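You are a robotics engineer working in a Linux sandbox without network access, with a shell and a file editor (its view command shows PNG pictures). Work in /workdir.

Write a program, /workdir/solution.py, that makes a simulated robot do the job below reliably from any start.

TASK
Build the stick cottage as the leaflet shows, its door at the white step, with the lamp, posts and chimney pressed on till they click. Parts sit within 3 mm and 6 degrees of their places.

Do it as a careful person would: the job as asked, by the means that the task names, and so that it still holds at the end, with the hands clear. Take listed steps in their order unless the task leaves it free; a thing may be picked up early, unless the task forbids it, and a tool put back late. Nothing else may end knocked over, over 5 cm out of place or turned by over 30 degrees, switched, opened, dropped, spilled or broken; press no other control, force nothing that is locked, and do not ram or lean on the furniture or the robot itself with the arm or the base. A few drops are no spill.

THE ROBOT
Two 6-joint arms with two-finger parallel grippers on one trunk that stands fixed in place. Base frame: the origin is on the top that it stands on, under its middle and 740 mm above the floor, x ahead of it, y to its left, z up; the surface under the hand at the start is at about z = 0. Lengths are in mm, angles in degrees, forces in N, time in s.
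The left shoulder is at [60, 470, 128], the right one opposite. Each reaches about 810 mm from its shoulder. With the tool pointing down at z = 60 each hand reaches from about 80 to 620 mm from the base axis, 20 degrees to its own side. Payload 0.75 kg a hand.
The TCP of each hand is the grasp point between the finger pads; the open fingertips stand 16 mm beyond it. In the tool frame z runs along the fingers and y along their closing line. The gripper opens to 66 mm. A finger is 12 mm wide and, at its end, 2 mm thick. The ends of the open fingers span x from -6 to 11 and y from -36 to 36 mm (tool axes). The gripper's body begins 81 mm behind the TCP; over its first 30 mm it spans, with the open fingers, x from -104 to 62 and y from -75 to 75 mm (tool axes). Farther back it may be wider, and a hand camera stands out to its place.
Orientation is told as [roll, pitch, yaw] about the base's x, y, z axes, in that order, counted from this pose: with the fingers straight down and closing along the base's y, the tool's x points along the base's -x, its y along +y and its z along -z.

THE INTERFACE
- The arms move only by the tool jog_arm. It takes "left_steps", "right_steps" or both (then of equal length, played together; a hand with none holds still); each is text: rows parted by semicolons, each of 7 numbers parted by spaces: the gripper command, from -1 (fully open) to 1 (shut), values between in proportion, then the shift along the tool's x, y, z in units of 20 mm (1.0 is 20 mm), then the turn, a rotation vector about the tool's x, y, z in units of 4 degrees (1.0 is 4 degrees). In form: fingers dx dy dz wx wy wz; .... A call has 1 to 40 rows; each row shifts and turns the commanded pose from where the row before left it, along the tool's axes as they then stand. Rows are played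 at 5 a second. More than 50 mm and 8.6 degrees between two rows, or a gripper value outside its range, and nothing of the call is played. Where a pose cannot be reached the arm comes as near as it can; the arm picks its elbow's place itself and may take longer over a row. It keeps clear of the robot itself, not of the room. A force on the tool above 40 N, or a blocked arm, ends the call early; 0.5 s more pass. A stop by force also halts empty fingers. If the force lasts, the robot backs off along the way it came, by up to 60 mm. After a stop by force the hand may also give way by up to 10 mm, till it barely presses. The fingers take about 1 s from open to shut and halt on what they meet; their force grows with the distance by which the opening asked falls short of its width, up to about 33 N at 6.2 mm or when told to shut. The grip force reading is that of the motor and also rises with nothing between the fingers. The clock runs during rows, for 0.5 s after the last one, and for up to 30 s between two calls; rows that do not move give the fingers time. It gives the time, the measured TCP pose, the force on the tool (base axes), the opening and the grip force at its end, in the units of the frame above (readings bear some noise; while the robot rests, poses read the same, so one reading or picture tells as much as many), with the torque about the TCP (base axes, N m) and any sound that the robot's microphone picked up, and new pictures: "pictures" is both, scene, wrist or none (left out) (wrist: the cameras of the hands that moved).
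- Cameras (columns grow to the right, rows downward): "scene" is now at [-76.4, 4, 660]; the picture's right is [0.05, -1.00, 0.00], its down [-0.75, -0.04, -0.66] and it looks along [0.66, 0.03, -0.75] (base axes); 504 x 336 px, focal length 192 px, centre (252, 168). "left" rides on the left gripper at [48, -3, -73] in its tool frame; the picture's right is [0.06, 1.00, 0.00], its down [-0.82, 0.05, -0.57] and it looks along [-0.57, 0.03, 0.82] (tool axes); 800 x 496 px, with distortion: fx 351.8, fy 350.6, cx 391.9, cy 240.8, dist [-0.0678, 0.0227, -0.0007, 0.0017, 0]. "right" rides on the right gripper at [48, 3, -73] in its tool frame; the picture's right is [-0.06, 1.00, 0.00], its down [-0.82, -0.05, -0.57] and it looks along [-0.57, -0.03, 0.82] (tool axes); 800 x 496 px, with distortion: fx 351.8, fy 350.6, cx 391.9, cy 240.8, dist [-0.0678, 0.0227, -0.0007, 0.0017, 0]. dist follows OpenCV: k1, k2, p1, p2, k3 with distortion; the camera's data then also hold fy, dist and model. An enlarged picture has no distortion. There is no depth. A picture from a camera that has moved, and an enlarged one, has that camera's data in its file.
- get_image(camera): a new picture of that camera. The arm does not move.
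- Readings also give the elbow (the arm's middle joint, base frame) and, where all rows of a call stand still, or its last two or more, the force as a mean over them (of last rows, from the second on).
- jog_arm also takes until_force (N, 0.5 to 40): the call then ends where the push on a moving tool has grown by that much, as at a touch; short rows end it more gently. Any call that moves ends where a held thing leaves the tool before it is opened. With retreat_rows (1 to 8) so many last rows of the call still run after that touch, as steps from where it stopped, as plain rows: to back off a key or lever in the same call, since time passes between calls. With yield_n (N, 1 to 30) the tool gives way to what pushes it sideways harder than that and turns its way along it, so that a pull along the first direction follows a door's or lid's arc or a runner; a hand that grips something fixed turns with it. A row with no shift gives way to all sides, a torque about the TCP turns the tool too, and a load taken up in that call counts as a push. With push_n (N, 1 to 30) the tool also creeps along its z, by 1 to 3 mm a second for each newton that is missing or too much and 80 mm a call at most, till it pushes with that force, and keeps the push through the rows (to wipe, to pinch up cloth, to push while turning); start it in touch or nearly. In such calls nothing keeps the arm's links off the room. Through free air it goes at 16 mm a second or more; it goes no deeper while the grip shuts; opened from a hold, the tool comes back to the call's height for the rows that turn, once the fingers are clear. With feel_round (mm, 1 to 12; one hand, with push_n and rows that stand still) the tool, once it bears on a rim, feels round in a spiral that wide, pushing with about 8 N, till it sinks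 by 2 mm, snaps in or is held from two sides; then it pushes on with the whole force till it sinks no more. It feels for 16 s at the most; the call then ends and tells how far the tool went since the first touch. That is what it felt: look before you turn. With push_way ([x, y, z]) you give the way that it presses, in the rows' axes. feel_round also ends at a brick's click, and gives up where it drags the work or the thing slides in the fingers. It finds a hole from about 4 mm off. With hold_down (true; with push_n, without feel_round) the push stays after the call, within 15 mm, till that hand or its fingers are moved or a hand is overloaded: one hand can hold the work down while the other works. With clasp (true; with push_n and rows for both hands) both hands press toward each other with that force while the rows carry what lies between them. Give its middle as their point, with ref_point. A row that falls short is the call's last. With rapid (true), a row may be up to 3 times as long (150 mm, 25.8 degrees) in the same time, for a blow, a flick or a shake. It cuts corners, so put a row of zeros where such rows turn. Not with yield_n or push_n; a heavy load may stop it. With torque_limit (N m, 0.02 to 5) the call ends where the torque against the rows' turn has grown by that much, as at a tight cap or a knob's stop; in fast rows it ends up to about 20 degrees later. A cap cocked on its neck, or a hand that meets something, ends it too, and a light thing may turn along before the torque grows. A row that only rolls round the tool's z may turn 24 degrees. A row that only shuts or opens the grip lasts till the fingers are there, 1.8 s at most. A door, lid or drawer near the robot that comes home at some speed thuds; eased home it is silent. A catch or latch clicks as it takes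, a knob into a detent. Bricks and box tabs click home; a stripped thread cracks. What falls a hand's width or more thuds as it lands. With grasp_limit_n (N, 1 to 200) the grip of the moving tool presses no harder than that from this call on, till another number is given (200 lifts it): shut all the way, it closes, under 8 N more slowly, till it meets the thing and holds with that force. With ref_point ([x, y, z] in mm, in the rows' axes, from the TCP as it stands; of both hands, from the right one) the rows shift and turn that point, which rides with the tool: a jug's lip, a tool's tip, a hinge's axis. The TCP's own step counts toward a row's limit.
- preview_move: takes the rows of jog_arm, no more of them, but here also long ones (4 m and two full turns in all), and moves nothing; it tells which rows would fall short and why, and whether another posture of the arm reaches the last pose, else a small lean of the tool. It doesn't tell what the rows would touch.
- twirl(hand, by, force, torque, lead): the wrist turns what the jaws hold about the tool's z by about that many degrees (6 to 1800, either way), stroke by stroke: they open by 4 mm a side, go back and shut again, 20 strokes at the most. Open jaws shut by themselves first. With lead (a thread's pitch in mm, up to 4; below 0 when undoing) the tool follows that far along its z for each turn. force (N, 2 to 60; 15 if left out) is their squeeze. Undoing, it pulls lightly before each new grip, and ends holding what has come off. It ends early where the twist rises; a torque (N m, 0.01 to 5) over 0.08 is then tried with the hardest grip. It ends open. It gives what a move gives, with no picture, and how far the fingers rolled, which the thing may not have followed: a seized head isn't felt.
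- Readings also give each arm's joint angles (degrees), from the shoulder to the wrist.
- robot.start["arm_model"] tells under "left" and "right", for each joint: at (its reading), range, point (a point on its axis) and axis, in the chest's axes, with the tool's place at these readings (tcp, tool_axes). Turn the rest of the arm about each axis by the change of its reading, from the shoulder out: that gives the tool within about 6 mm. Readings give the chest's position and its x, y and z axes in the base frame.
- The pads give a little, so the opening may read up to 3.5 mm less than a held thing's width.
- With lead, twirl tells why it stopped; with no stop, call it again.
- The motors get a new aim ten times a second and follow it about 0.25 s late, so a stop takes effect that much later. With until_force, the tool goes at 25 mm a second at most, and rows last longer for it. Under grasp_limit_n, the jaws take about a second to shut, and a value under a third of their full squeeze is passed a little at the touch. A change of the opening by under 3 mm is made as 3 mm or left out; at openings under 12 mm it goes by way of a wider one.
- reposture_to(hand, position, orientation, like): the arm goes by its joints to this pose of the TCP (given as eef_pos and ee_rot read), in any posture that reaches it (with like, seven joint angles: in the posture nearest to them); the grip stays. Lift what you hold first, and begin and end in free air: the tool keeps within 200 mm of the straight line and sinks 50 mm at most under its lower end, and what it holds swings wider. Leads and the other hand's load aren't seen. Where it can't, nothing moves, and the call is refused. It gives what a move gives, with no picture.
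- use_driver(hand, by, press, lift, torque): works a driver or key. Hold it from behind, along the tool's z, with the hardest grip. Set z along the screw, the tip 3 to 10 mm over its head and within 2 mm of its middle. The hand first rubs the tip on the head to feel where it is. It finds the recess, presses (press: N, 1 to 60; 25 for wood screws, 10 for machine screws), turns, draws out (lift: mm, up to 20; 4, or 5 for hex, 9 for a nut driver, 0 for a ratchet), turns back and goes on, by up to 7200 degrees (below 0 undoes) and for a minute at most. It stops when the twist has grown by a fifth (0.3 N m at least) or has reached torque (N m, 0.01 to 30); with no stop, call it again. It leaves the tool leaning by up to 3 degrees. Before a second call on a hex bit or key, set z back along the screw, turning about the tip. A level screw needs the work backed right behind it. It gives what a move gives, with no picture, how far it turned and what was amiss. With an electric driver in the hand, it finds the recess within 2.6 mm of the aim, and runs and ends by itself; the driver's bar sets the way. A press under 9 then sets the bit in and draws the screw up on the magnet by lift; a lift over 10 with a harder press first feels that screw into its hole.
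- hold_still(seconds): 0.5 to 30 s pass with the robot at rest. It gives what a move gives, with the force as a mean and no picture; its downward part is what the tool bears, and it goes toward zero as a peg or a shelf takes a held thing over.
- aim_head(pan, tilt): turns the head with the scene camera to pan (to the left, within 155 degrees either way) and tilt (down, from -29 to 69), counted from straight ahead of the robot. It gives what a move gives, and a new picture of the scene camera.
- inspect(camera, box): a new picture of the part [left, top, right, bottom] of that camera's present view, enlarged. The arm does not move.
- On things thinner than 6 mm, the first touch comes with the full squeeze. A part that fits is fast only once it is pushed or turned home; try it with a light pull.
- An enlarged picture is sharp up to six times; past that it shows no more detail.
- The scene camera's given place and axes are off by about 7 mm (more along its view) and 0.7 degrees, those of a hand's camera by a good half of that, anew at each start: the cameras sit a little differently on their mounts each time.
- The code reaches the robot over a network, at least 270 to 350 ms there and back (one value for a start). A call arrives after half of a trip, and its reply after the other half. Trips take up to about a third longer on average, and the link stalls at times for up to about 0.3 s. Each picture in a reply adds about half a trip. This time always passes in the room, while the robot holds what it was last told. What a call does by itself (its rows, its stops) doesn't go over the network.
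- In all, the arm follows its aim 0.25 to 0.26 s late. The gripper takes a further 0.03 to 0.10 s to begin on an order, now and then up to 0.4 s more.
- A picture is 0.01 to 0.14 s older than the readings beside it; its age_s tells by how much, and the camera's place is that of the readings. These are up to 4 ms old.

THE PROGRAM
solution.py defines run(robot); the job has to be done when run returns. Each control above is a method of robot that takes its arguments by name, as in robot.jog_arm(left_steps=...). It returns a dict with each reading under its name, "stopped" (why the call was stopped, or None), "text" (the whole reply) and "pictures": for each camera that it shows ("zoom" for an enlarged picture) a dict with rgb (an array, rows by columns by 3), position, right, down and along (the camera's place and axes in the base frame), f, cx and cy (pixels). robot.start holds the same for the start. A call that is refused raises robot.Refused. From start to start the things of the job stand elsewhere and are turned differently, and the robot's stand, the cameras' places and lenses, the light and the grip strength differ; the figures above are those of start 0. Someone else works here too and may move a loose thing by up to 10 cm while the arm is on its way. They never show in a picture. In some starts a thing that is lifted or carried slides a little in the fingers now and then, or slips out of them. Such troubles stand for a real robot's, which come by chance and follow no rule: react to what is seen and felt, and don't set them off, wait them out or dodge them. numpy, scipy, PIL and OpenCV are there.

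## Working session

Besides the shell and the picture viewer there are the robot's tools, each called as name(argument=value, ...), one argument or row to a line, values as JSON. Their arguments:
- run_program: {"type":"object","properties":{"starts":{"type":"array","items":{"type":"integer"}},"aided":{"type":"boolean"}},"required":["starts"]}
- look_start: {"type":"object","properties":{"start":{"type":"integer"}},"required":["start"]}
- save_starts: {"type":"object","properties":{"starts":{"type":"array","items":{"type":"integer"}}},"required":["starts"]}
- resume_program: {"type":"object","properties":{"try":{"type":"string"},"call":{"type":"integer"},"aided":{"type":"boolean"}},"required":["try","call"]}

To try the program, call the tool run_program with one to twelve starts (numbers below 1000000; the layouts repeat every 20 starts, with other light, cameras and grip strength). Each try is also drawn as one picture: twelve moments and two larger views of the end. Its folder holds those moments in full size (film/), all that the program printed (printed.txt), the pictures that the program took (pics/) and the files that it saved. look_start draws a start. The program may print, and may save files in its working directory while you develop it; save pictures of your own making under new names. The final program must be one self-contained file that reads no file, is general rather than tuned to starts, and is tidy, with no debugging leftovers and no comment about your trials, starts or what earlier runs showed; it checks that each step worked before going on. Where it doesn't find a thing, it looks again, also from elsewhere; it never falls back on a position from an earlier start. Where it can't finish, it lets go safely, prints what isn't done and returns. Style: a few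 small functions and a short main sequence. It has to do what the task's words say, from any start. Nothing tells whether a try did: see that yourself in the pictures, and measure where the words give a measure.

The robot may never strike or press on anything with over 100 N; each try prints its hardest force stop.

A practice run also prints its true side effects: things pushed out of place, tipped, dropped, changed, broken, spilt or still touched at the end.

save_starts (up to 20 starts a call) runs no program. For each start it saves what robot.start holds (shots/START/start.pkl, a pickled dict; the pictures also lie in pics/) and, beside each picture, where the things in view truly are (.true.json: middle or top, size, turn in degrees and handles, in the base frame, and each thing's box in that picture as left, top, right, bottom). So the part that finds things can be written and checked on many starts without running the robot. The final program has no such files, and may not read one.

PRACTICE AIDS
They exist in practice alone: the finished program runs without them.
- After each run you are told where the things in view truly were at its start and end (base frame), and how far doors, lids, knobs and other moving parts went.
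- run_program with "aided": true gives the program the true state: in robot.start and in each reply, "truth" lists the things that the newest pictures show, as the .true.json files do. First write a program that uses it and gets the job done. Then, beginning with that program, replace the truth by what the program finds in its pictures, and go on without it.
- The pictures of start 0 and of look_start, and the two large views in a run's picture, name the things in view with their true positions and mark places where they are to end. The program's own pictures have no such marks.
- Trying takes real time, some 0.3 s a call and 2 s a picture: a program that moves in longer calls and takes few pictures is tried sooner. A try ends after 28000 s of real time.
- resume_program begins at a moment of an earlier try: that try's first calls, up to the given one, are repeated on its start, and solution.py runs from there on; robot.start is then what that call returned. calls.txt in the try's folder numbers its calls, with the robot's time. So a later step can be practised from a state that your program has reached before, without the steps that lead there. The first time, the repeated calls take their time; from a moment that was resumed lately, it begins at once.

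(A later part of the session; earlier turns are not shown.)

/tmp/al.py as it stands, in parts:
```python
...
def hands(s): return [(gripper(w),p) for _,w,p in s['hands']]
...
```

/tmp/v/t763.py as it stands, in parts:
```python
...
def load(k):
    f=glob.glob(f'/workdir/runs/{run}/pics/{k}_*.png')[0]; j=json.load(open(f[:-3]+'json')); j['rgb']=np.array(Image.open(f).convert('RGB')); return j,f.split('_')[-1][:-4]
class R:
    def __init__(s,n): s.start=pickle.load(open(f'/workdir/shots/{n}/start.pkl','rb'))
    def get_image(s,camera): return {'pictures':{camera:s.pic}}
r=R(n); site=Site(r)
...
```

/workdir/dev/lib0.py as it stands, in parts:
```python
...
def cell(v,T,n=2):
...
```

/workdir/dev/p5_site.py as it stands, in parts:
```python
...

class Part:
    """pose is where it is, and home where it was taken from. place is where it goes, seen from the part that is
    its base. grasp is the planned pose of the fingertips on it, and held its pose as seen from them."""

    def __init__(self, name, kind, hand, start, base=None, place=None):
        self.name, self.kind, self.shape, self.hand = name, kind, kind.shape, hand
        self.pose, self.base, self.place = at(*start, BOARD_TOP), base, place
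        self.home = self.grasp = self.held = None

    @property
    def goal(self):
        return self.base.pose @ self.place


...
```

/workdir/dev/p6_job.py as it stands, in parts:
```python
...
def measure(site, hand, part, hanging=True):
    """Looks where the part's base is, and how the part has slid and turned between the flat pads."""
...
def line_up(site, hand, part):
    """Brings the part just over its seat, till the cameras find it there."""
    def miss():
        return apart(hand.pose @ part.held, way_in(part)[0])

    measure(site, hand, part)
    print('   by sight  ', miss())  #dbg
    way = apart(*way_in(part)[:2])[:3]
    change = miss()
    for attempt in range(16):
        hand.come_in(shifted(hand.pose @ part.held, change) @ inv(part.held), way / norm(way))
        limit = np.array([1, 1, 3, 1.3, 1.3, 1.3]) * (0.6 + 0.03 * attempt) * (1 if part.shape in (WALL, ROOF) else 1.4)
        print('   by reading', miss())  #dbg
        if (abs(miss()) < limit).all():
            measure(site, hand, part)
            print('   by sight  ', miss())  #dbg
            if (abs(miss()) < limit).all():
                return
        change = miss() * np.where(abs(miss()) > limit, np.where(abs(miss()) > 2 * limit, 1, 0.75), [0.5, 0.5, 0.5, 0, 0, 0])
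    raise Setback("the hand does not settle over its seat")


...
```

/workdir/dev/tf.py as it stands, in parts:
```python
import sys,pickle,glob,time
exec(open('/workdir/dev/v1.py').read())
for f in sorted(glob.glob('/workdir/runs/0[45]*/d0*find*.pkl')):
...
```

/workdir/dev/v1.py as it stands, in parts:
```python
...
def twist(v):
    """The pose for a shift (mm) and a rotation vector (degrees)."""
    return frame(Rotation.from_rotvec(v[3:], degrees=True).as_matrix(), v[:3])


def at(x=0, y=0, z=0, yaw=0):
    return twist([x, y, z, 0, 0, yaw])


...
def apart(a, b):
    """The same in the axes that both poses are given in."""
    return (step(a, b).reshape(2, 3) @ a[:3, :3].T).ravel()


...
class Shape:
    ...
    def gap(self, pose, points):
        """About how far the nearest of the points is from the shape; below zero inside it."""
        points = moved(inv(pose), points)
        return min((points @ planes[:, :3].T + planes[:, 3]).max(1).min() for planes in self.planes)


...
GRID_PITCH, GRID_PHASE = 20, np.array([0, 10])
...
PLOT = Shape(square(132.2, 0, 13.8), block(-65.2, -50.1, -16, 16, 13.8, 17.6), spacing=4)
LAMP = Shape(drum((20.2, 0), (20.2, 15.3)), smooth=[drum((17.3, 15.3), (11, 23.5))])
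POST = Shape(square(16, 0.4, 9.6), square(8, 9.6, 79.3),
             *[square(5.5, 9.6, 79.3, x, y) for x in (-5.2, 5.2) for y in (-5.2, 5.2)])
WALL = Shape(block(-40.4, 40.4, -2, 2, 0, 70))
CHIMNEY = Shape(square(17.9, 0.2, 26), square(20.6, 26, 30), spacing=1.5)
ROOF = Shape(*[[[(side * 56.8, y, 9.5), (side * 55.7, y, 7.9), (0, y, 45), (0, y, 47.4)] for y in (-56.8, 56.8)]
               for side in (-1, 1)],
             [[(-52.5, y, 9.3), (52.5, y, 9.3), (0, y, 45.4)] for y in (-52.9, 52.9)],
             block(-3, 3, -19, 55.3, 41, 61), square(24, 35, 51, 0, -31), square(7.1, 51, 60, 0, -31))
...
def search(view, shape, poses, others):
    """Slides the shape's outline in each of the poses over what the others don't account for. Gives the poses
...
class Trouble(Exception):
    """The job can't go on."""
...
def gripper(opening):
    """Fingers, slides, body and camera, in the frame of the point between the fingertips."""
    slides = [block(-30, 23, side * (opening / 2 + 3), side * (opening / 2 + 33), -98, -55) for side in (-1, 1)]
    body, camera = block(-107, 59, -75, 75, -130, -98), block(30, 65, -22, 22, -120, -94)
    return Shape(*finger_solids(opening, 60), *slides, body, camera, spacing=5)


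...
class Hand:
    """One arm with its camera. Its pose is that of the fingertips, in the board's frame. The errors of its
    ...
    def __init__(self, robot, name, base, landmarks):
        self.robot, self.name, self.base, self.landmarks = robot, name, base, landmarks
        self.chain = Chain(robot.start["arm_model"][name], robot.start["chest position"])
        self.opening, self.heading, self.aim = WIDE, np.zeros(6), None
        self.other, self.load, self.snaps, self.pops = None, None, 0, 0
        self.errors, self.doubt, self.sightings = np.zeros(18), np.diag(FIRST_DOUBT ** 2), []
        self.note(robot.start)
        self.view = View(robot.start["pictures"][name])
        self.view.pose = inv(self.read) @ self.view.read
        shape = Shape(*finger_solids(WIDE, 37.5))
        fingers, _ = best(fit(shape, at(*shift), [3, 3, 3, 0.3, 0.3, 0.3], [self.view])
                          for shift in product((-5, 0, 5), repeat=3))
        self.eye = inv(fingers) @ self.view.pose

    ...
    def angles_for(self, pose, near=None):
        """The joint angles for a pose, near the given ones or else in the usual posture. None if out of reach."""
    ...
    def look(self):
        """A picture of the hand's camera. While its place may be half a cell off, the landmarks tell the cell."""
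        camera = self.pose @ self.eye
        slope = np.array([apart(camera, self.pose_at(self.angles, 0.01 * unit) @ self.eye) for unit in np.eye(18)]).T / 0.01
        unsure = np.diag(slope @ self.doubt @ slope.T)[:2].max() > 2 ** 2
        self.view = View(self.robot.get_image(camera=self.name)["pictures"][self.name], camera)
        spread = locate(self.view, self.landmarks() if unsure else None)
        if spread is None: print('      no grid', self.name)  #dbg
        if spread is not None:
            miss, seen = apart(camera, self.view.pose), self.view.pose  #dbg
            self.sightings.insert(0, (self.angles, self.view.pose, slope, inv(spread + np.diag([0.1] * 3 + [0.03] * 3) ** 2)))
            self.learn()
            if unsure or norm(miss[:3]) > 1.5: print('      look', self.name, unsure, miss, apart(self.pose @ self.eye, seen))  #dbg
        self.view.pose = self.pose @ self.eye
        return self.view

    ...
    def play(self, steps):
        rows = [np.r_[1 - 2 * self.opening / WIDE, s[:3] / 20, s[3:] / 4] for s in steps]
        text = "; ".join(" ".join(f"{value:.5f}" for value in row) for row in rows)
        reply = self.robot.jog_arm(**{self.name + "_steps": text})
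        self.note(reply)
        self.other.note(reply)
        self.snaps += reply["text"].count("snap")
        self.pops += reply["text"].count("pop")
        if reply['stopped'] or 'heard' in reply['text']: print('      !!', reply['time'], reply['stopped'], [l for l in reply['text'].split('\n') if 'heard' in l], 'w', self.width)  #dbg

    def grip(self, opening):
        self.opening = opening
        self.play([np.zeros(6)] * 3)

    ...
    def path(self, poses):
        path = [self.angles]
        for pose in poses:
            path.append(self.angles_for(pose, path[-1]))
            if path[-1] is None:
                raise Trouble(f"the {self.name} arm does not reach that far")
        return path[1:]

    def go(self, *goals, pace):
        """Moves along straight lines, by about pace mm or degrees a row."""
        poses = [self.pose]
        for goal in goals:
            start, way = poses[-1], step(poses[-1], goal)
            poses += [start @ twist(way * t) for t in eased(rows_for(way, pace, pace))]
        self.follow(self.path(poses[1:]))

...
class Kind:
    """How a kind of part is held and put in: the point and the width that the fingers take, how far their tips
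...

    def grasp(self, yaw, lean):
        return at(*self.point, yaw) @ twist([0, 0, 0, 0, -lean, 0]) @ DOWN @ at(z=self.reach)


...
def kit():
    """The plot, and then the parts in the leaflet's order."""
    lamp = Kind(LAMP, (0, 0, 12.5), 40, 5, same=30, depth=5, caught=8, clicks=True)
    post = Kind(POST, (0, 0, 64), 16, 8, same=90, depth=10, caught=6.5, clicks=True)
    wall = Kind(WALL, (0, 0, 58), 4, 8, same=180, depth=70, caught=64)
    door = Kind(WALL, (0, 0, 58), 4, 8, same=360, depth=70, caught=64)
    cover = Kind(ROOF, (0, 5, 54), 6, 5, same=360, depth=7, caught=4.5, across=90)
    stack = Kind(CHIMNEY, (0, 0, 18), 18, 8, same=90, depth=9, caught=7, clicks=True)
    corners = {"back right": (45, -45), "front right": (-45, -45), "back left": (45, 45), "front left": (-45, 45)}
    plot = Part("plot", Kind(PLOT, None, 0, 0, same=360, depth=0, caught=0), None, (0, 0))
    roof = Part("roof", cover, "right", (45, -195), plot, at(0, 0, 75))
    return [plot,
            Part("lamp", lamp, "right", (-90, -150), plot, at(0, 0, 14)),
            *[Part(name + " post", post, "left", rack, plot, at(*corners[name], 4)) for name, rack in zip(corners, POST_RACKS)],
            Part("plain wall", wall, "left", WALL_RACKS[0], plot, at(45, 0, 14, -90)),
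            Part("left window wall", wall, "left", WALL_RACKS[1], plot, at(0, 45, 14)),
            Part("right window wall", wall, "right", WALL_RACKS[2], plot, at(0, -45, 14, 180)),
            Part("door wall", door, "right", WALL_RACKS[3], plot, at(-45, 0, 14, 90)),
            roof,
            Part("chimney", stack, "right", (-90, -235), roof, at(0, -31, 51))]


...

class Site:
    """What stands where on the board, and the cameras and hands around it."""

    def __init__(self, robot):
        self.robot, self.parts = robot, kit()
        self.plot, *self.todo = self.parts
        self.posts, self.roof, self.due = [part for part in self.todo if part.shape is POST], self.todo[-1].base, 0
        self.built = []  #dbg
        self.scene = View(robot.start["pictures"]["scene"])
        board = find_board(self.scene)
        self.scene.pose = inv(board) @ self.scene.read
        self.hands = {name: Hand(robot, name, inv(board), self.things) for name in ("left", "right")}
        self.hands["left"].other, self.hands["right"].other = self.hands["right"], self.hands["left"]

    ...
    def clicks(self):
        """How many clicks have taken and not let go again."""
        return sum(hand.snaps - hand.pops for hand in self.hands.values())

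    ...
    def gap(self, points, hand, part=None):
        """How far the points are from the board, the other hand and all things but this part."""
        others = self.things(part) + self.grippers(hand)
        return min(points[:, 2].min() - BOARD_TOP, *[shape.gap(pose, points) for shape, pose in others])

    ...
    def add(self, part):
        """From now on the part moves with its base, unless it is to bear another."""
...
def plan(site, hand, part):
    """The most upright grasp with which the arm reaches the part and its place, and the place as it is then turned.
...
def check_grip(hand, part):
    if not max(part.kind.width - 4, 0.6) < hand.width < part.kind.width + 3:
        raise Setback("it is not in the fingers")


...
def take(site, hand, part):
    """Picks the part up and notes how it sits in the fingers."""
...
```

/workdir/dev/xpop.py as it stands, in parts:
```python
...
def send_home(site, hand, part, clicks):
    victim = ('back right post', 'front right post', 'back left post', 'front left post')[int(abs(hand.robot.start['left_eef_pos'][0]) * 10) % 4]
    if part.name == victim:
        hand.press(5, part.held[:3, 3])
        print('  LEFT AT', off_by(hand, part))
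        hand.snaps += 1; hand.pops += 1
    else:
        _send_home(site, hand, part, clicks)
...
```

```bash
cd /workdir && mkdir -p dev_bak_0435 && cp dev/p*.py dev/hooks.py dev/v1.py dev_bak_0435/ && ./py - <<'EOF'
import re
def sub(f,a,b,n=1):
    p='/workdir/dev/'+f; s=open(p).read(); assert s.count(a)>=1,(f,a); assert n==0 or s.count(a)==n,(f,a,s.count(a)); open(p,'w').write(s.replace(a,b))
# cell
sub('p4_hand.py','''        """A picture of the hand's camera. While its place may be half a cell off, the landmarks tell the cell."""''',
'''        """A picture of the hand's camera. While its place may be half a cell off, the landmarks tell the cell;
        if that is not the expected one, the earlier pictures were misread."""''')
sub('p4_hand.py','''            self.sightings.insert(0,''','''            if abs(apart(camera, self.view.pose)[:2]).max() > GRID_PITCH / 2:
                self.sightings.clear()
            self.sightings.insert(0,''')
# sounds
sub('p4_hand.py','''        self.other, self.load, self.snaps, self.pops = None, None, 0, 0
''','''        self.other = self.load = None
''')
sub('p4_hand.py','''        self.snaps += reply["text"].count("snap")
        self.pops += reply["text"].count("pop")
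''','')
sub('p5_site.py','''class Site:
''','''class Listener:
    """Passes calls on to the robot, and counts the snaps and pops that are heard during them."""

    def __init__(self, robot):
        self.robot, self.start, self.snaps, self.pops = robot, robot.start, 0, 0

    def __getattr__(self, control):
        def call(**arguments):
            reply = getattr(self.robot, control)(**arguments)
            heard = " ".join(line for line in reply["text"].splitlines() if "heard" in line)
            if heard and control != 'jog_arm': print('      HEARD IN', control, heard)  #dbg
            self.snaps, self.pops = self.snaps + heard.count("snap"), self.pops + heard.count("pop")
            return reply
        return call


class Site:
''')
sub('p5_site.py','self.robot, self.parts = robot, kit()','self.robot, self.parts = Listener(robot), kit()')
sub('p5_site.py','Hand(robot, name,','Hand(self.robot, name,')
sub('p5_site.py','return sum(hand.snaps - hand.pops for hand in self.hands.values())','return self.robot.snaps - self.robot.pops')
sub('p6_job.py','hand.snaps','site.robot.snaps',0)
EOF
grep -n "snaps\|pops" dev/p*.py; grep -n "point\b" dev/p5_site.py dev/p6_job.py; sed -n 1,30p dev/p6_job.py; sed -n '/^def refasten/,$p' dev/p6_job.py; grep -h "look .* True" runs/0[67]*/printed.txt | ./py -c "
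import sys,re,numpy as np
v=[[float(x) for x in re.search(r'\[(.*?)\]',l).group(1).split()[:2]] for l in sys.stdin]; print(len(v))"; for f in runs/06[0-9]*/printed.txt runs/07[0-2]*/printed.txt; do grep "look " $f | tail -n +3; done | ./py -c "
import sys,re,numpy as np
L=[(l.split()[2],max(abs(float(x)) for x in re.search(r'\[(.*?)\]',l).group(1).split()[:2])) for l in sys.stdin if '[' in l]
for u in ('True','False'):
    v=np.sort([m for k,m in L if k==u]); print(u,len(v),v[-15:])"
```

```text
dev/p5_site.py:64:    """Passes calls on to the robot, and counts the snaps and pops that are heard during them."""
dev/p5_site.py:67:        self.robot, self.start, self.snaps, self.pops = robot, robot.start, 0, 0
dev/p5_site.py:74:            self.snaps, self.pops = self.snaps + heard.count("snap"), self.pops + heard.count("pop")
dev/p5_site.py:110:        return self.robot.snaps - self.robot.pops
dev/p6_job.py:181:    snaps, clicks = site.robot.snaps, site.clicks + 1
dev/p6_job.py:185:        if part.kind.clicks and site.robot.snaps > snaps or is_caught(site, hand, part):
dev/p6_job.py:187:        if site.robot.snaps > snaps if part.kind.clicks else off_by(hand, part)[2] < min(part.kind.caught, 7):
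dev/pp0.py:15:    print('   ', tag, hand.snaps, hand.pops, ' '.join(f"{t['name'][-4:]}{[int(x) for x in t['centre']]}{t['tilt']:.0f}".replace(' ', '') for t in T if any(k in t['name'] for k in ('post', 'roof', 'chim', 'plot'))))
dev/p5_site.py:6:    """How a kind of part is held and put in: the point and the width that the fingers take, how far their tips
dev/p5_site.py:10:    def __init__(self, shape, point, width, reach, same, depth, caught, clicks=False, across=0):
dev/p5_site.py:12:        self.turns, self.point, self.reach = range(0, 360, same), point, reach
dev/p5_site.py:16:        return at(*self.point, yaw) @ twist([0, 0, 0, 0, -lean, 0]) @ DOWN @ at(z=self.reach)
dev/p5_site.py:156:        """Pictures of a point from the working hand, the other hand and the head."""
dev/p5_site.py:186:        """Wide pictures around a point: from the head, from the parked hand and from the hand above it."""


# ---------------------------------------------------------------- the job

def plan(site, hand, part):
    """The most upright grasp with which the arm reaches the part and its place, and the place as it is then turned.
    A part that stands too close by another thing is taken higher up."""
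    kind = part.kind
    for (lift, room), lean in product([(0, 4), (0.75 * kind.reach, 0)], range(0, 60, 5)):
        found = []
        for grasp in (at(z=lift) @ kind.grasp(yaw, lean) for yaw in kind.yaws):
            start = part.pose @ grasp
            if hand.elbow_at(at(z=55) @ start) < 35 or site.gap(moved(start, gripper(kind.width + 20).points), hand, part) < room:
                continue
            for place in (part.place @ at(yaw=turn) for turn in kind.turns):
                end = part.base.pose @ place @ grasp
                elbow = hand.elbow_at(at(z=kind.depth + 16) @ end)
                if elbow >= 40 and site.gap(moved(end, gripper(kind.width + 12).points), hand, part) > 1:
                    found.append((norm(step(start, end)[3:]) / 90 + end[0, 0] + start[0, 0] / 2 - elbow / 30, grasp, place))
        if found:
            print('=====', part.name, 'lean', lean, lift or '', 't', hand.reply['time'])  #dbg
            return min(found, key=lambda each: each[0])[1:]
    raise Trouble("the arm reaches it with no grasp")


def check_grip(hand, part):
    if not max(part.kind.width - 4, 0.6) < hand.width < part.kind.width + 3:
        raise Setback("it is not in the fingers")


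def refasten(site, last):
    """A post has popped loose: presses the posts down, those near the last part first, till no click is missing.
    If the roof is on, the other hand lifts it off meanwhile."""
    hand, covered = site.hands["left"], site.roof not in site.todo
    print('===== refasten', covered, 't', hand.reply['time'])  #dbg
    if covered:
        site.todo.insert(0, site.roof)
        take(site, hand.other, site.roof)
    site.stand_by(hand.other)
    for force, post in product((15, 24), sorted(site.posts, key=lambda post: norm(step(last.goal, post.goal)[:2]))):
        if site.clicks < site.due and post not in site.todo:
            with suppress(Trouble):
                press_post(site, hand, post, force)
    if covered:
        build_in(site, site.roof)


def clear_away(site, hand):
    """Sets what the hand still holds down where it came from, and parks the hand."""
    if hand.load:
        goal = hand.load.home @ inv(hand.load.held)
        site.travel(hand, at(z=30) @ goal)
        descend(hand, goal, 18)
        release(hand)
    site.stand_by(hand)


def run(robot):
    site = Site(robot)
    try:
        site.survey()
        for part in list(site.todo):
            build_in(site, part)
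            if site.clicks < site.due:
                refasten(site, part)
    except (Trouble, robot.Refused) as trouble:
        print(f"Stopped at the {site.todo[0].name}: {trouble}. Not built in:", ", ".join(part.name for part in site.todo))
    if site.clicks < site.due:
        print(f"Only {site.clicks} of the {site.due} parts that were pressed on are heard to hold.")
    for hand in site.hands.values():
        with suppress(Trouble, robot.Refused):
            clear_away(site, hand)
    print('CLICKS', site.clicks, 't', hand.reply['time']); save_moves(site)  #dbg
76
True 44 [ 2.27  2.29  2.66  2.84  2.91  2.92  3.61  3.89  4.39  4.73  5.48  5.93
  6.59 16.97 16.99]
False 15 [0.13 0.45 0.71 0.78 0.98 1.01 1.04 1.15 1.24 1.27 1.37 1.38 1.41 1.47
 1.94]
```

```bash
cd /workdir && for f in runs/06[0-9]*/printed.txt runs/07[0-2]*/printed.txt; do grep "look " $f | tail -n +3 | grep -E "\[ ?-?16\.9|  ?-?16\.9" | sed "s|^|$f |"; done; ./py - <<'EOF'
def sub(f,a,b,n=1):
    p='/workdir/dev/'+f; s=open(p).read(); assert s.count(a)>=1,(f,a); assert n==0 or s.count(a)==n,(f,a,s.count(a)); open(p,'w').write(s.replace(a,b))
sub('p5_site.py','''    """How a kind of part is held and put in: the point and the width that the fingers take, how far their tips
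    reach past it,''','''    """How a kind of part is held and put in: the points and the width that the fingers take, how far their tips
    reach past them,''')
sub('p5_site.py','def __init__(self, shape, point, width','def __init__(self, shape, points, width')
sub('p5_site.py','self.turns, self.point, self.reach = range(0, 360, same), point, reach','self.turns, self.points, self.reach = range(0, 360, same), points, reach')
sub('p5_site.py','def grasp(self, yaw, lean):','def grasp(self, point, yaw, lean):')
sub('p5_site.py','at(*self.point, yaw)','at(*point, yaw)')
sub('p5_site.py','Kind(LAMP, (0, 0, 12.5),','Kind(LAMP, [(0, 0, 12.5)],')
sub('p5_site.py','Kind(POST, (0, 0, 64),','Kind(POST, [(0, 0, 64)],')
sub('p5_site.py','Kind(WALL, (0, 0, 58),','Kind(WALL, [(0, 0, 58)],',2)
sub('p5_site.py','Kind(ROOF, (0, 5, 54),','Kind(ROOF, [(0, y, 54) for y in (5, 14, 23, 32, 41)],')
sub('p5_site.py','Kind(CHIMNEY, (0, 0, 18),','Kind(CHIMNEY, [(0, 0, 18)],')
sub('p5_site.py','Kind(PLOT, None, 0','Kind(PLOT, [], 0')
sub('p6_job.py','''    for (lift, room), lean in product([(0, 4), (0.75 * kind.reach, 0)], range(0, 60, 5)):
        found = []
        for grasp in (at(z=lift) @ kind.grasp(yaw, lean) for yaw in kind.yaws):
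            start = part.pose @ grasp
''','''    for (lift, room), point, lean in product([(0, 4), (0.75 * kind.reach, 0)], kind.points, range(0, 60, 5)):
        found = []
        for grasp in (at(z=lift) @ kind.grasp(point, yaw, lean) for yaw in kind.yaws):
            start = part.pose @ grasp
            if part.shape.gap(inv(grasp), gripper(kind.width + 8).points) < 2:
                continue
''')
sub('p6_job.py',"'lean', lean, lift or '', 't'","'lean', lean, lift or '', point[1], 't'")
sub('p6_job.py','''def check_grip(hand, part):
    if not max(part.kind.width - 4, 0.6) < hand.width < part.kind.width + 3:
''','''def check_grip(hand, part):
    """Opens the fingers unless they are shut to the part's width."""
    if not max(part.kind.width - 4, 0.6) < hand.width < part.kind.width + 3:
        hand.load = None
        hand.grip(part.kind.width + 20)
''')
sub('p6_job.py','''    try:
        check_grip(hand, part)
    except Setback:
        hand.load = None
        hand.grip(part.kind.width + 20)
''','''    with suppress(Setback):
        check_grip(hand, part)
''')
sub('p6_job.py','''        site.todo.insert(0, site.roof)
        take(site, hand.other, site.roof)
''','''        take(site, hand.other, site.roof)
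        site.todo.insert(0, site.roof)
''')
sub('p6_job.py','''        print(f"Stopped at the {site.todo[0].name}: {trouble}. Not built in:", ", ".join(part.name for part in site.todo))
''','''        print(f"Stopped: {trouble}. Not built in:", ", ".join(part.name for part in site.todo) or "nothing")
''')
EOF
./mk; cp /tmp/v/final_now.py solution.py; ./py /tmp/v/t763.py 075_start763899 763899 001 002 006 010 059 | grep -v "^ *\[[ \[0-9]"
cat > /tmp/v/plans.py <<'EOF'
import sys,pickle,io,contextlib,importlib.util
sys.path.insert(0,'/workdir/dev'); sys.path.insert(0,'/tmp/v')
import numpy as np
def mod(path,name):
    sp=importlib.util.spec_from_file_location(name,path); m=importlib.util.module_from_spec(sp); sp.loader.exec_module(m); return m
new,old=mod('/workdir/dev/v1.py','new'),mod('/workdir/dev_bak_0435/v1.py','old')
class R:
    def __init__(s,n): s.start=pickle.load(open(f'/workdir/shots/{n}/start.pkl','rb'))
for n in map(int,sys.argv[1:]):
    res=[]
    for m in (new,old):
        site=m.Site(R(n)); out=[]
        for h in site.hands.values():
            side=1 if h.name=='left' else -1
            h.angles=h.angles_for(m.at(0,280*side,150,-90*side)@m.twist([0,0,0,0,-20,0])@m.DOWN)
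        for p in list(site.todo)+[site.roof]:
            buf=io.StringIO()
            try:
                with contextlib.redirect_stdout(buf): g,pl=m.plan(site,site.hands[p.hand],p)
            except m.Trouble: out.append((np.eye(4),'FAIL')); continue
            out.append((g,buf.getvalue().strip())); p.place=pl; p.pose=p.goal
            if p in site.todo: site.add(p)
        res.append(out)
    print(n,[i for i,(a,b) in enumerate(zip(*res)) if not np.allclose(a[0],b[0])],res[0][-1][1],'| old',res[1][-1][1],flush=True)
EOF
for g in "0 1 2 3 4" "5 6 7 8 9" "10 11 12 13 14" "15 16 17 18 19 429453"; do ./py /tmp/v/plans.py $g > /tmp/v/plans_${g%% *}.txt 2>&1 & done; wait; cat /tmp/v/plans_{0,5,10,15}.txt
```

```text
runs/070_start6015/printed.txt       look left True [ 6.62 16.97 -0.24  0.37  0.04 -0.17] [-0.09  0.08 -0.04 -0.01 -0.03  0.01]
runs/071_start6015/printed.txt       look left True [ 6.67 16.99 -0.23  0.37  0.04 -0.18] [-0.1   0.08 -0.04 -0.01 -0.03  0.01]
board [207.23  47.1    0.     0.     0.     0.45]
[('blue craft board', [216.0, 39.0, 16.0], -89.0)]
001 left
0 [11] ===== roof lean 25  14 t 0.0 | old ===== roof lean 20  t 0.0
1 [11] ===== roof lean 25  14 t 0.0 | old ===== roof lean 20  t 0.0
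2 [] ===== roof lean 15  5 t 0.0 | old ===== roof lean 15  t 0.0
3 [] ===== roof lean 0  5 t 0.0 | old ===== roof lean 0  t 0.0
4 [11] ===== roof lean 40  41 t 0.0 | old ===== roof lean 35  t 0.0
5 [] ===== roof lean 0  5 t 0.0 | old ===== roof lean 0  t 0.0
6 [] ===== roof lean 15  5 t 0.0 | old ===== roof lean 15  t 0.0
7 [] ===== roof lean 10  5 t 0.0 | old ===== roof lean 10  t 0.0
8 [] ===== roof lean 0  5 t 0.0 | old ===== roof lean 0  t 0.0
9 [11] ===== roof lean 30  14 t 0.0 | old ===== roof lean 30  t 0.0
10 [] ===== roof lean 10  5 t 0.0 | old ===== roof lean 10  t 0.0
11 [11] ===== roof lean 30  14 t 0.0 | old ===== roof lean 25  t 0.0
12 [11] ===== roof lean 35  23 t 0.0 | old ===== roof lean 30  t 0.0
13 [11] ===== roof lean 40 3.75 32 t 0.0 | old ===== roof lean 35  t 0.0
14 [11] ===== roof lean 20  14 t 0.0 | old ===== roof lean 20  t 0.0
15 [] ===== roof lean 0  5 t 0.0 | old ===== roof lean 0  t 0.0
16 [11] ===== roof lean 20  14 t 0.0 | old ===== roof lean 20  t 0.0
17 [] ===== roof lean 15  5 t 0.0 | old ===== roof lean 15  t 0.0
18 [] ===== roof lean 15  5 t 0.0 | old ===== roof lean 15  t 0.0
19 [] ===== roof lean 10  5 t 0.0 | old ===== roof lean 10  t 0.0
429453 [11] ===== roof lean 45 3.75 41 t 0.0 | old ===== roof lean 35  t 0.0
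Traceback (most recent call last):
  File "/tmp/v/t763.py", line 30, in <module>
    print(k,name); h.look(); print('  errors',h.errors)
                   ~~~~~~^^
  File "/workdir/dev/v1.py", line 545, in look
    self.view = View(self.robot.get_image(camera=self.name)["pictures"][self.name], camera)
                     ~~~~~~~~~~~~~~~~~~~~^^^^^^^^^^^^^^^^^^
  File "/workdir/dev/v1.py", line 824, in call
    heard = " ".join(line for line in reply["text"].splitlines() if "heard" in line)
                                      ~~~~~^^^^^^^^
KeyError: 'text'
```

```bash
cd /workdir && ./py - <<'EOF'
def sub(f,a,b,n=1):
    p='/workdir/dev/'+f; s=open(p).read(); assert s.count(a)>=1,(f,a); assert n==0 or s.count(a)==n,(f,a,s.count(a)); open(p,'w').write(s.replace(a,b))
def unsub(f,a,b,n=1): sub(f,b,a,n)
unsub('p5_site.py','''    """How a kind of part is held and put in: the point and the width that the fingers take, how far their tips
    reach past it,''','''    """How a kind of part is held and put in: the points and the width that the fingers take, how far their tips
    reach past them,''')
unsub('p5_site.py','def __init__(self, shape, point, width','def __init__(self, shape, points, width')
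unsub('p5_site.py','self.turns, self.point, self.reach = range(0, 360, same), point, reach','self.turns, self.points, self.reach = range(0, 360, same), points, reach')
unsub('p5_site.py','def grasp(self, yaw, lean):','def grasp(self, point, yaw, lean):')
unsub('p5_site.py','at(*self.point, yaw)','at(*point, yaw)')
unsub('p5_site.py','Kind(LAMP, (0, 0, 12.5),','Kind(LAMP, [(0, 0, 12.5)],')
unsub('p5_site.py','Kind(POST, (0, 0, 64),','Kind(POST, [(0, 0, 64)],')
unsub('p5_site.py','Kind(WALL, (0, 0, 58),','Kind(WALL, [(0, 0, 58)],',2)
unsub('p5_site.py','Kind(ROOF, (0, 5, 54),','Kind(ROOF, [(0, y, 54) for y in (5, 14, 23, 32, 41)],')
unsub('p5_site.py','Kind(CHIMNEY, (0, 0, 18),','Kind(CHIMNEY, [(0, 0, 18)],')
unsub('p5_site.py','Kind(PLOT, None, 0','Kind(PLOT, [], 0')
unsub('p6_job.py','''    for (lift, room), lean in product([(0, 4), (0.75 * kind.reach, 0)], range(0, 60, 5)):
        found = []
        for grasp in (at(z=lift) @ kind.grasp(yaw, lean) for yaw in kind.yaws):
            start = part.pose @ grasp
''','''    for (lift, room), point, lean in product([(0, 4), (0.75 * kind.reach, 0)], kind.points, range(0, 60, 5)):
        found = []
        for grasp in (at(z=lift) @ kind.grasp(point, yaw, lean) for yaw in kind.yaws):
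            start = part.pose @ grasp
            if part.shape.gap(inv(grasp), gripper(kind.width + 8).points) < 2:
                continue
''')
unsub('p6_job.py',"'lean', lean, lift or '', 't'","'lean', lean, lift or '', point[1], 't'")
sub('p6_job.py','''        take(site, hand.other, site.roof)
''','''        if not site.todo:
            site.roof.kind = ROOF_BY_CHIMNEY
        take(site, hand.other, site.roof)
        measure(site, hand.other, site.roof)
''')
sub('p6_job.py','(1 if part.shape in (WALL, ROOF) else 1.4)','(1.4 if part.kind.clicks else 1)')
sub('p5_site.py','''class Part:
''','''ROOF_BY_CHIMNEY = Kind(ROOF, (0, -31, 69), 18, 8, same=360, depth=7, caught=4.5, across=90)


class Part:
''')
EOF
cat > dev/x_test2.py <<'EOF'


# ---- test: provoke real pops at the walls, or fake one at the end
GROUP_A = GROUPS
_enter, _build_in, _press_post = enter, build_in, press_post
PROVOKED, FAKE = set(), []
def in_a(hand): return tuple(hand.robot.start['left_eef_pos']) in GROUP_A
def enter(hand, part):
    _enter(hand, part)
    if in_a(hand) or part.shape is not WALL or part.name in PROVOKED: return
    PROVOKED.add(part.name)
    pops, base = hand.robot.pops, hand.pose
    bottom = base @ part.held
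    for tw in ([0,0,0,0,8,0],[0,0,0,0,-8,0],[0,0,0,0,15,0],[0,0,0,0,-15,0],[0,0,0,7,0,0],[0,0,0,-7,0,0],[0,0,0,12,0,0],[0,0,0,-12,0,0]):
        hand.go(bottom @ twist(tw) @ inv(part.held), base, pace=4)
        if hand.robot.pops > pops:
            print('  PROVOKED', tw); return
    print('  NOT PROVOKED')
def build_in(site, part):
    hand = site.hands['left']
    if not in_a(hand) and (part.name == 'roof' or hand.reply['time'] > 850): raise Trouble('test over')
    if part.name == 'lamp' and not in_a(hand):
        site.todo.remove(part); return
    _build_in(site, part)
    if part.name == 'chimney' and site.clicks == site.due:
        site.robot.pops += 1; FAKE.append(1)
def press_post(site, hand, post, force):
    if FAKE:
        FAKE.pop(); site.robot.pops -= 1; site.robot.hold_still(seconds=20); return
    _press_post(site, hand, post, force)
EOF
./py - <<'EOF'
import pickle
G=[tuple(pickle.load(open(f'/workdir/shots/{n}/start.pkl','rb'))['left_eef_pos']) for n in (429453,4,12,9,3,763899)]
s=open('/workdir/dev/x_test2.py').read().replace('GROUPS',repr([tuple(map(float,g)) for g in G])); open('/workdir/dev/x_test2.py','w').write(s); print(G)
EOF
./mk dev/x_test2.py; sed -i "s/return {'pictures':{camera:s.pic}}/return {'pictures':{camera:s.pic},'text':''}/" /tmp/v/t763.py; ./py /tmp/v/t763.py 075_start763899 763899 001 002 006 010 059 | grep -v "^ *\[[ \[0-9]"; sed -i 's/^            buf=io.StringIO()/            buf=io.StringIO()\n            if m is new and not site.todo: p.kind=m.ROOF_BY_CHIMNEY/' /tmp/v/plans.py;  for g in "0 1 2 3 4" "5 6 7 8 9" "10 11 12 13 14" "15 16 17 18 19 429453"; do ./py /tmp/v/plans.py $g > /tmp/v/plans_${g%% *}.txt 2>&1 & done; wait; cat /tmp/v/plans_{0,5,10,15}.txt; grep -n "snaps\|pops" dev/hooks.py
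```

```text
[(298.8, 189.9, 277.4), (311.0, 168.4, 230.0), (316.0, 159.0, 229.7), (300.5, 186.5, 255.3), (286.2, 28.6, 228.1), (343.4, 80.0, 228.2)]
board [207.23  47.1    0.     0.     0.     0.45]
[('blue craft board', [216.0, 39.0, 16.0], -89.0)]
001 left
      look left True [ -6.97 -10.43  -6.11   0.63   0.2   -0.67] [-0.05 -0.01 -0.01  0.   -0.01  0.  ]
  errors [ 0.8   0.48  0.27 -0.18 -0.14  0.1  -2.52 -6.01 -0.44  0.01  0.01 -0.01  0.02 -0.07  0.24 -0.01 -0.   -0.  ]
  check
   True [-0.04 -0.   -0.01  0.   -0.01  0.  ]
002 right
      look right True [-10.1   11.53  -4.32  -2.02  -2.82  -0.15] [-0.42  0.03 -0.07 -0.01 -0.09 -0.  ]
  errors [ 1.23  0.2   0.12 -3.28 -0.42  1.11 -9.05  9.32 -0.22 -0.03 -0.04 -0.04  0.09  0.1   0.12  0.03 -0.04  0.01]
  check
   True [-0.42  0.03 -0.07 -0.01 -0.09 -0.  ]
006 left
      look left True [-2.64 14.34 -0.61 -1.12 -0.65  0.43] [-0.01  0.01 -0.02 -0.   -0.    0.  ]
  errors [ 0.01  0.1   0.38  0.57 -0.62 -0.61 -5.8   7.37 -0.66 -0.12 -0.02  0.03  0.2  -0.07  0.32 -0.01 -0.04  0.01]
  check
   True [-0.01  0.01 -0.02 -0.   -0.    0.  ]
010 right
      look right True [0.41 1.33 0.17 0.29 0.57 0.01] [ 0.01 -0.   -0.    0.    0.    0.  ]
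  errors [ 0.97  0.22  0.06 -2.87  0.01  0.86 -8.18 10.53 -0.13 -0.02 -0.02 -0.05 -0.84  0.27  0.2  -0.03 -0.27  0.01]
  check
   True [ 0.01 -0.   -0.    0.    0.    0.  ]
059 left
      look left True [-0.05  2.51 -2.37  1.22 -0.23  0.11] [-0.16 -0.04 -0.06  0.02 -0.05  0.01]
  errors [-0.36  0.57  0.12  0.7   0.03 -0.91 -6.26  8.35 -1.24  0.12 -0.39  0.05 -0.66  1.84  1.14 -0.36 -0.46  0.01]
  check
   True [-0.16 -0.04 -0.06  0.02 -0.05  0.01]
0 [11] ===== roof lean 15  t 0.0 | old ===== roof lean 20  t 0.0
1 [11] ===== roof lean 15  t 0.0 | old ===== roof lean 20  t 0.0
2 [11] ===== roof lean 10  t 0.0 | old ===== roof lean 15  t 0.0
3 [11] ===== roof lean 0  t 0.0 | old ===== roof lean 0  t 0.0
4 [11] ===== roof lean 25  t 0.0 | old ===== roof lean 35  t 0.0
5 [11] ===== roof lean 0  t 0.0 | old ===== roof lean 0  t 0.0
6 [11] ===== roof lean 10  t 0.0 | old ===== roof lean 15  t 0.0
7 [11] ===== roof lean 5  t 0.0 | old ===== roof lean 10  t 0.0
8 [11] ===== roof lean 0  t 0.0 | old ===== roof lean 0  t 0.0
9 [11] ===== roof lean 20  t 0.0 | old ===== roof lean 30  t 0.0
10 [11] ===== roof lean 0  t 0.0 | old ===== roof lean 10  t 0.0
11 [11] ===== roof lean 20  t 0.0 | old ===== roof lean 25  t 0.0
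12 [11] ===== roof lean 25  t 0.0 | old ===== roof lean 30  t 0.0
13 [11] ===== roof lean 30  t 0.0 | old ===== roof lean 35  t 0.0
14 [11] ===== roof lean 10  t 0.0 | old ===== roof lean 20  t 0.0
15 [11] ===== roof lean 0  t 0.0 | old ===== roof lean 0  t 0.0
16 [11] ===== roof lean 15  t 0.0 | old ===== roof lean 20  t 0.0
17 [11] ===== roof lean 10  t 0.0 | old ===== roof lean 15  t 0.0
18 [11] ===== roof lean 10  t 0.0 | old ===== roof lean 15  t 0.0
19 [11] ===== roof lean 5  t 0.0 | old ===== roof lean 10  t 0.0
429453 [11] ===== roof lean 30  t 0.0 | old ===== roof lean 35  t 0.0
52:                     hands={n: {k: getattr(h, k) for k in ('errors', 'doubt', 'eye', 'base', 'heading', 'opening', 'snaps', 'pops', 'chain', 'name', 'sightings')} | {'chain': h.chain.__dict__} for n, h in site.hands.items()}),
cat: dev/x_test2.py: No such file or directory
```

```bash
cd /workdir && ./mk x_test2.py && ./py -c "compile(open('/workdir/solution.py').read(),'s','exec')" && tail -32 solution.py | head -8
```

```text
            clear_away(site, hand)
    print('CLICKS', site.clicks, 't', hand.reply['time']); save_moves(site)  #dbg


# ---- test: provoke real pops at the walls, or fake one at the end
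GROUP_A = [(298.8, 189.9, 277.4), (311.0, 168.4, 230.0), (316.0, 159.0, 229.7), (300.5, 186.5, 255.3), (286.2, 28.6, 228.1), (343.4, 80.0, 228.2)]
_enter, _build_in, _press_post = enter, build_in, press_post
PROVOKED, FAKE = set(), []
```

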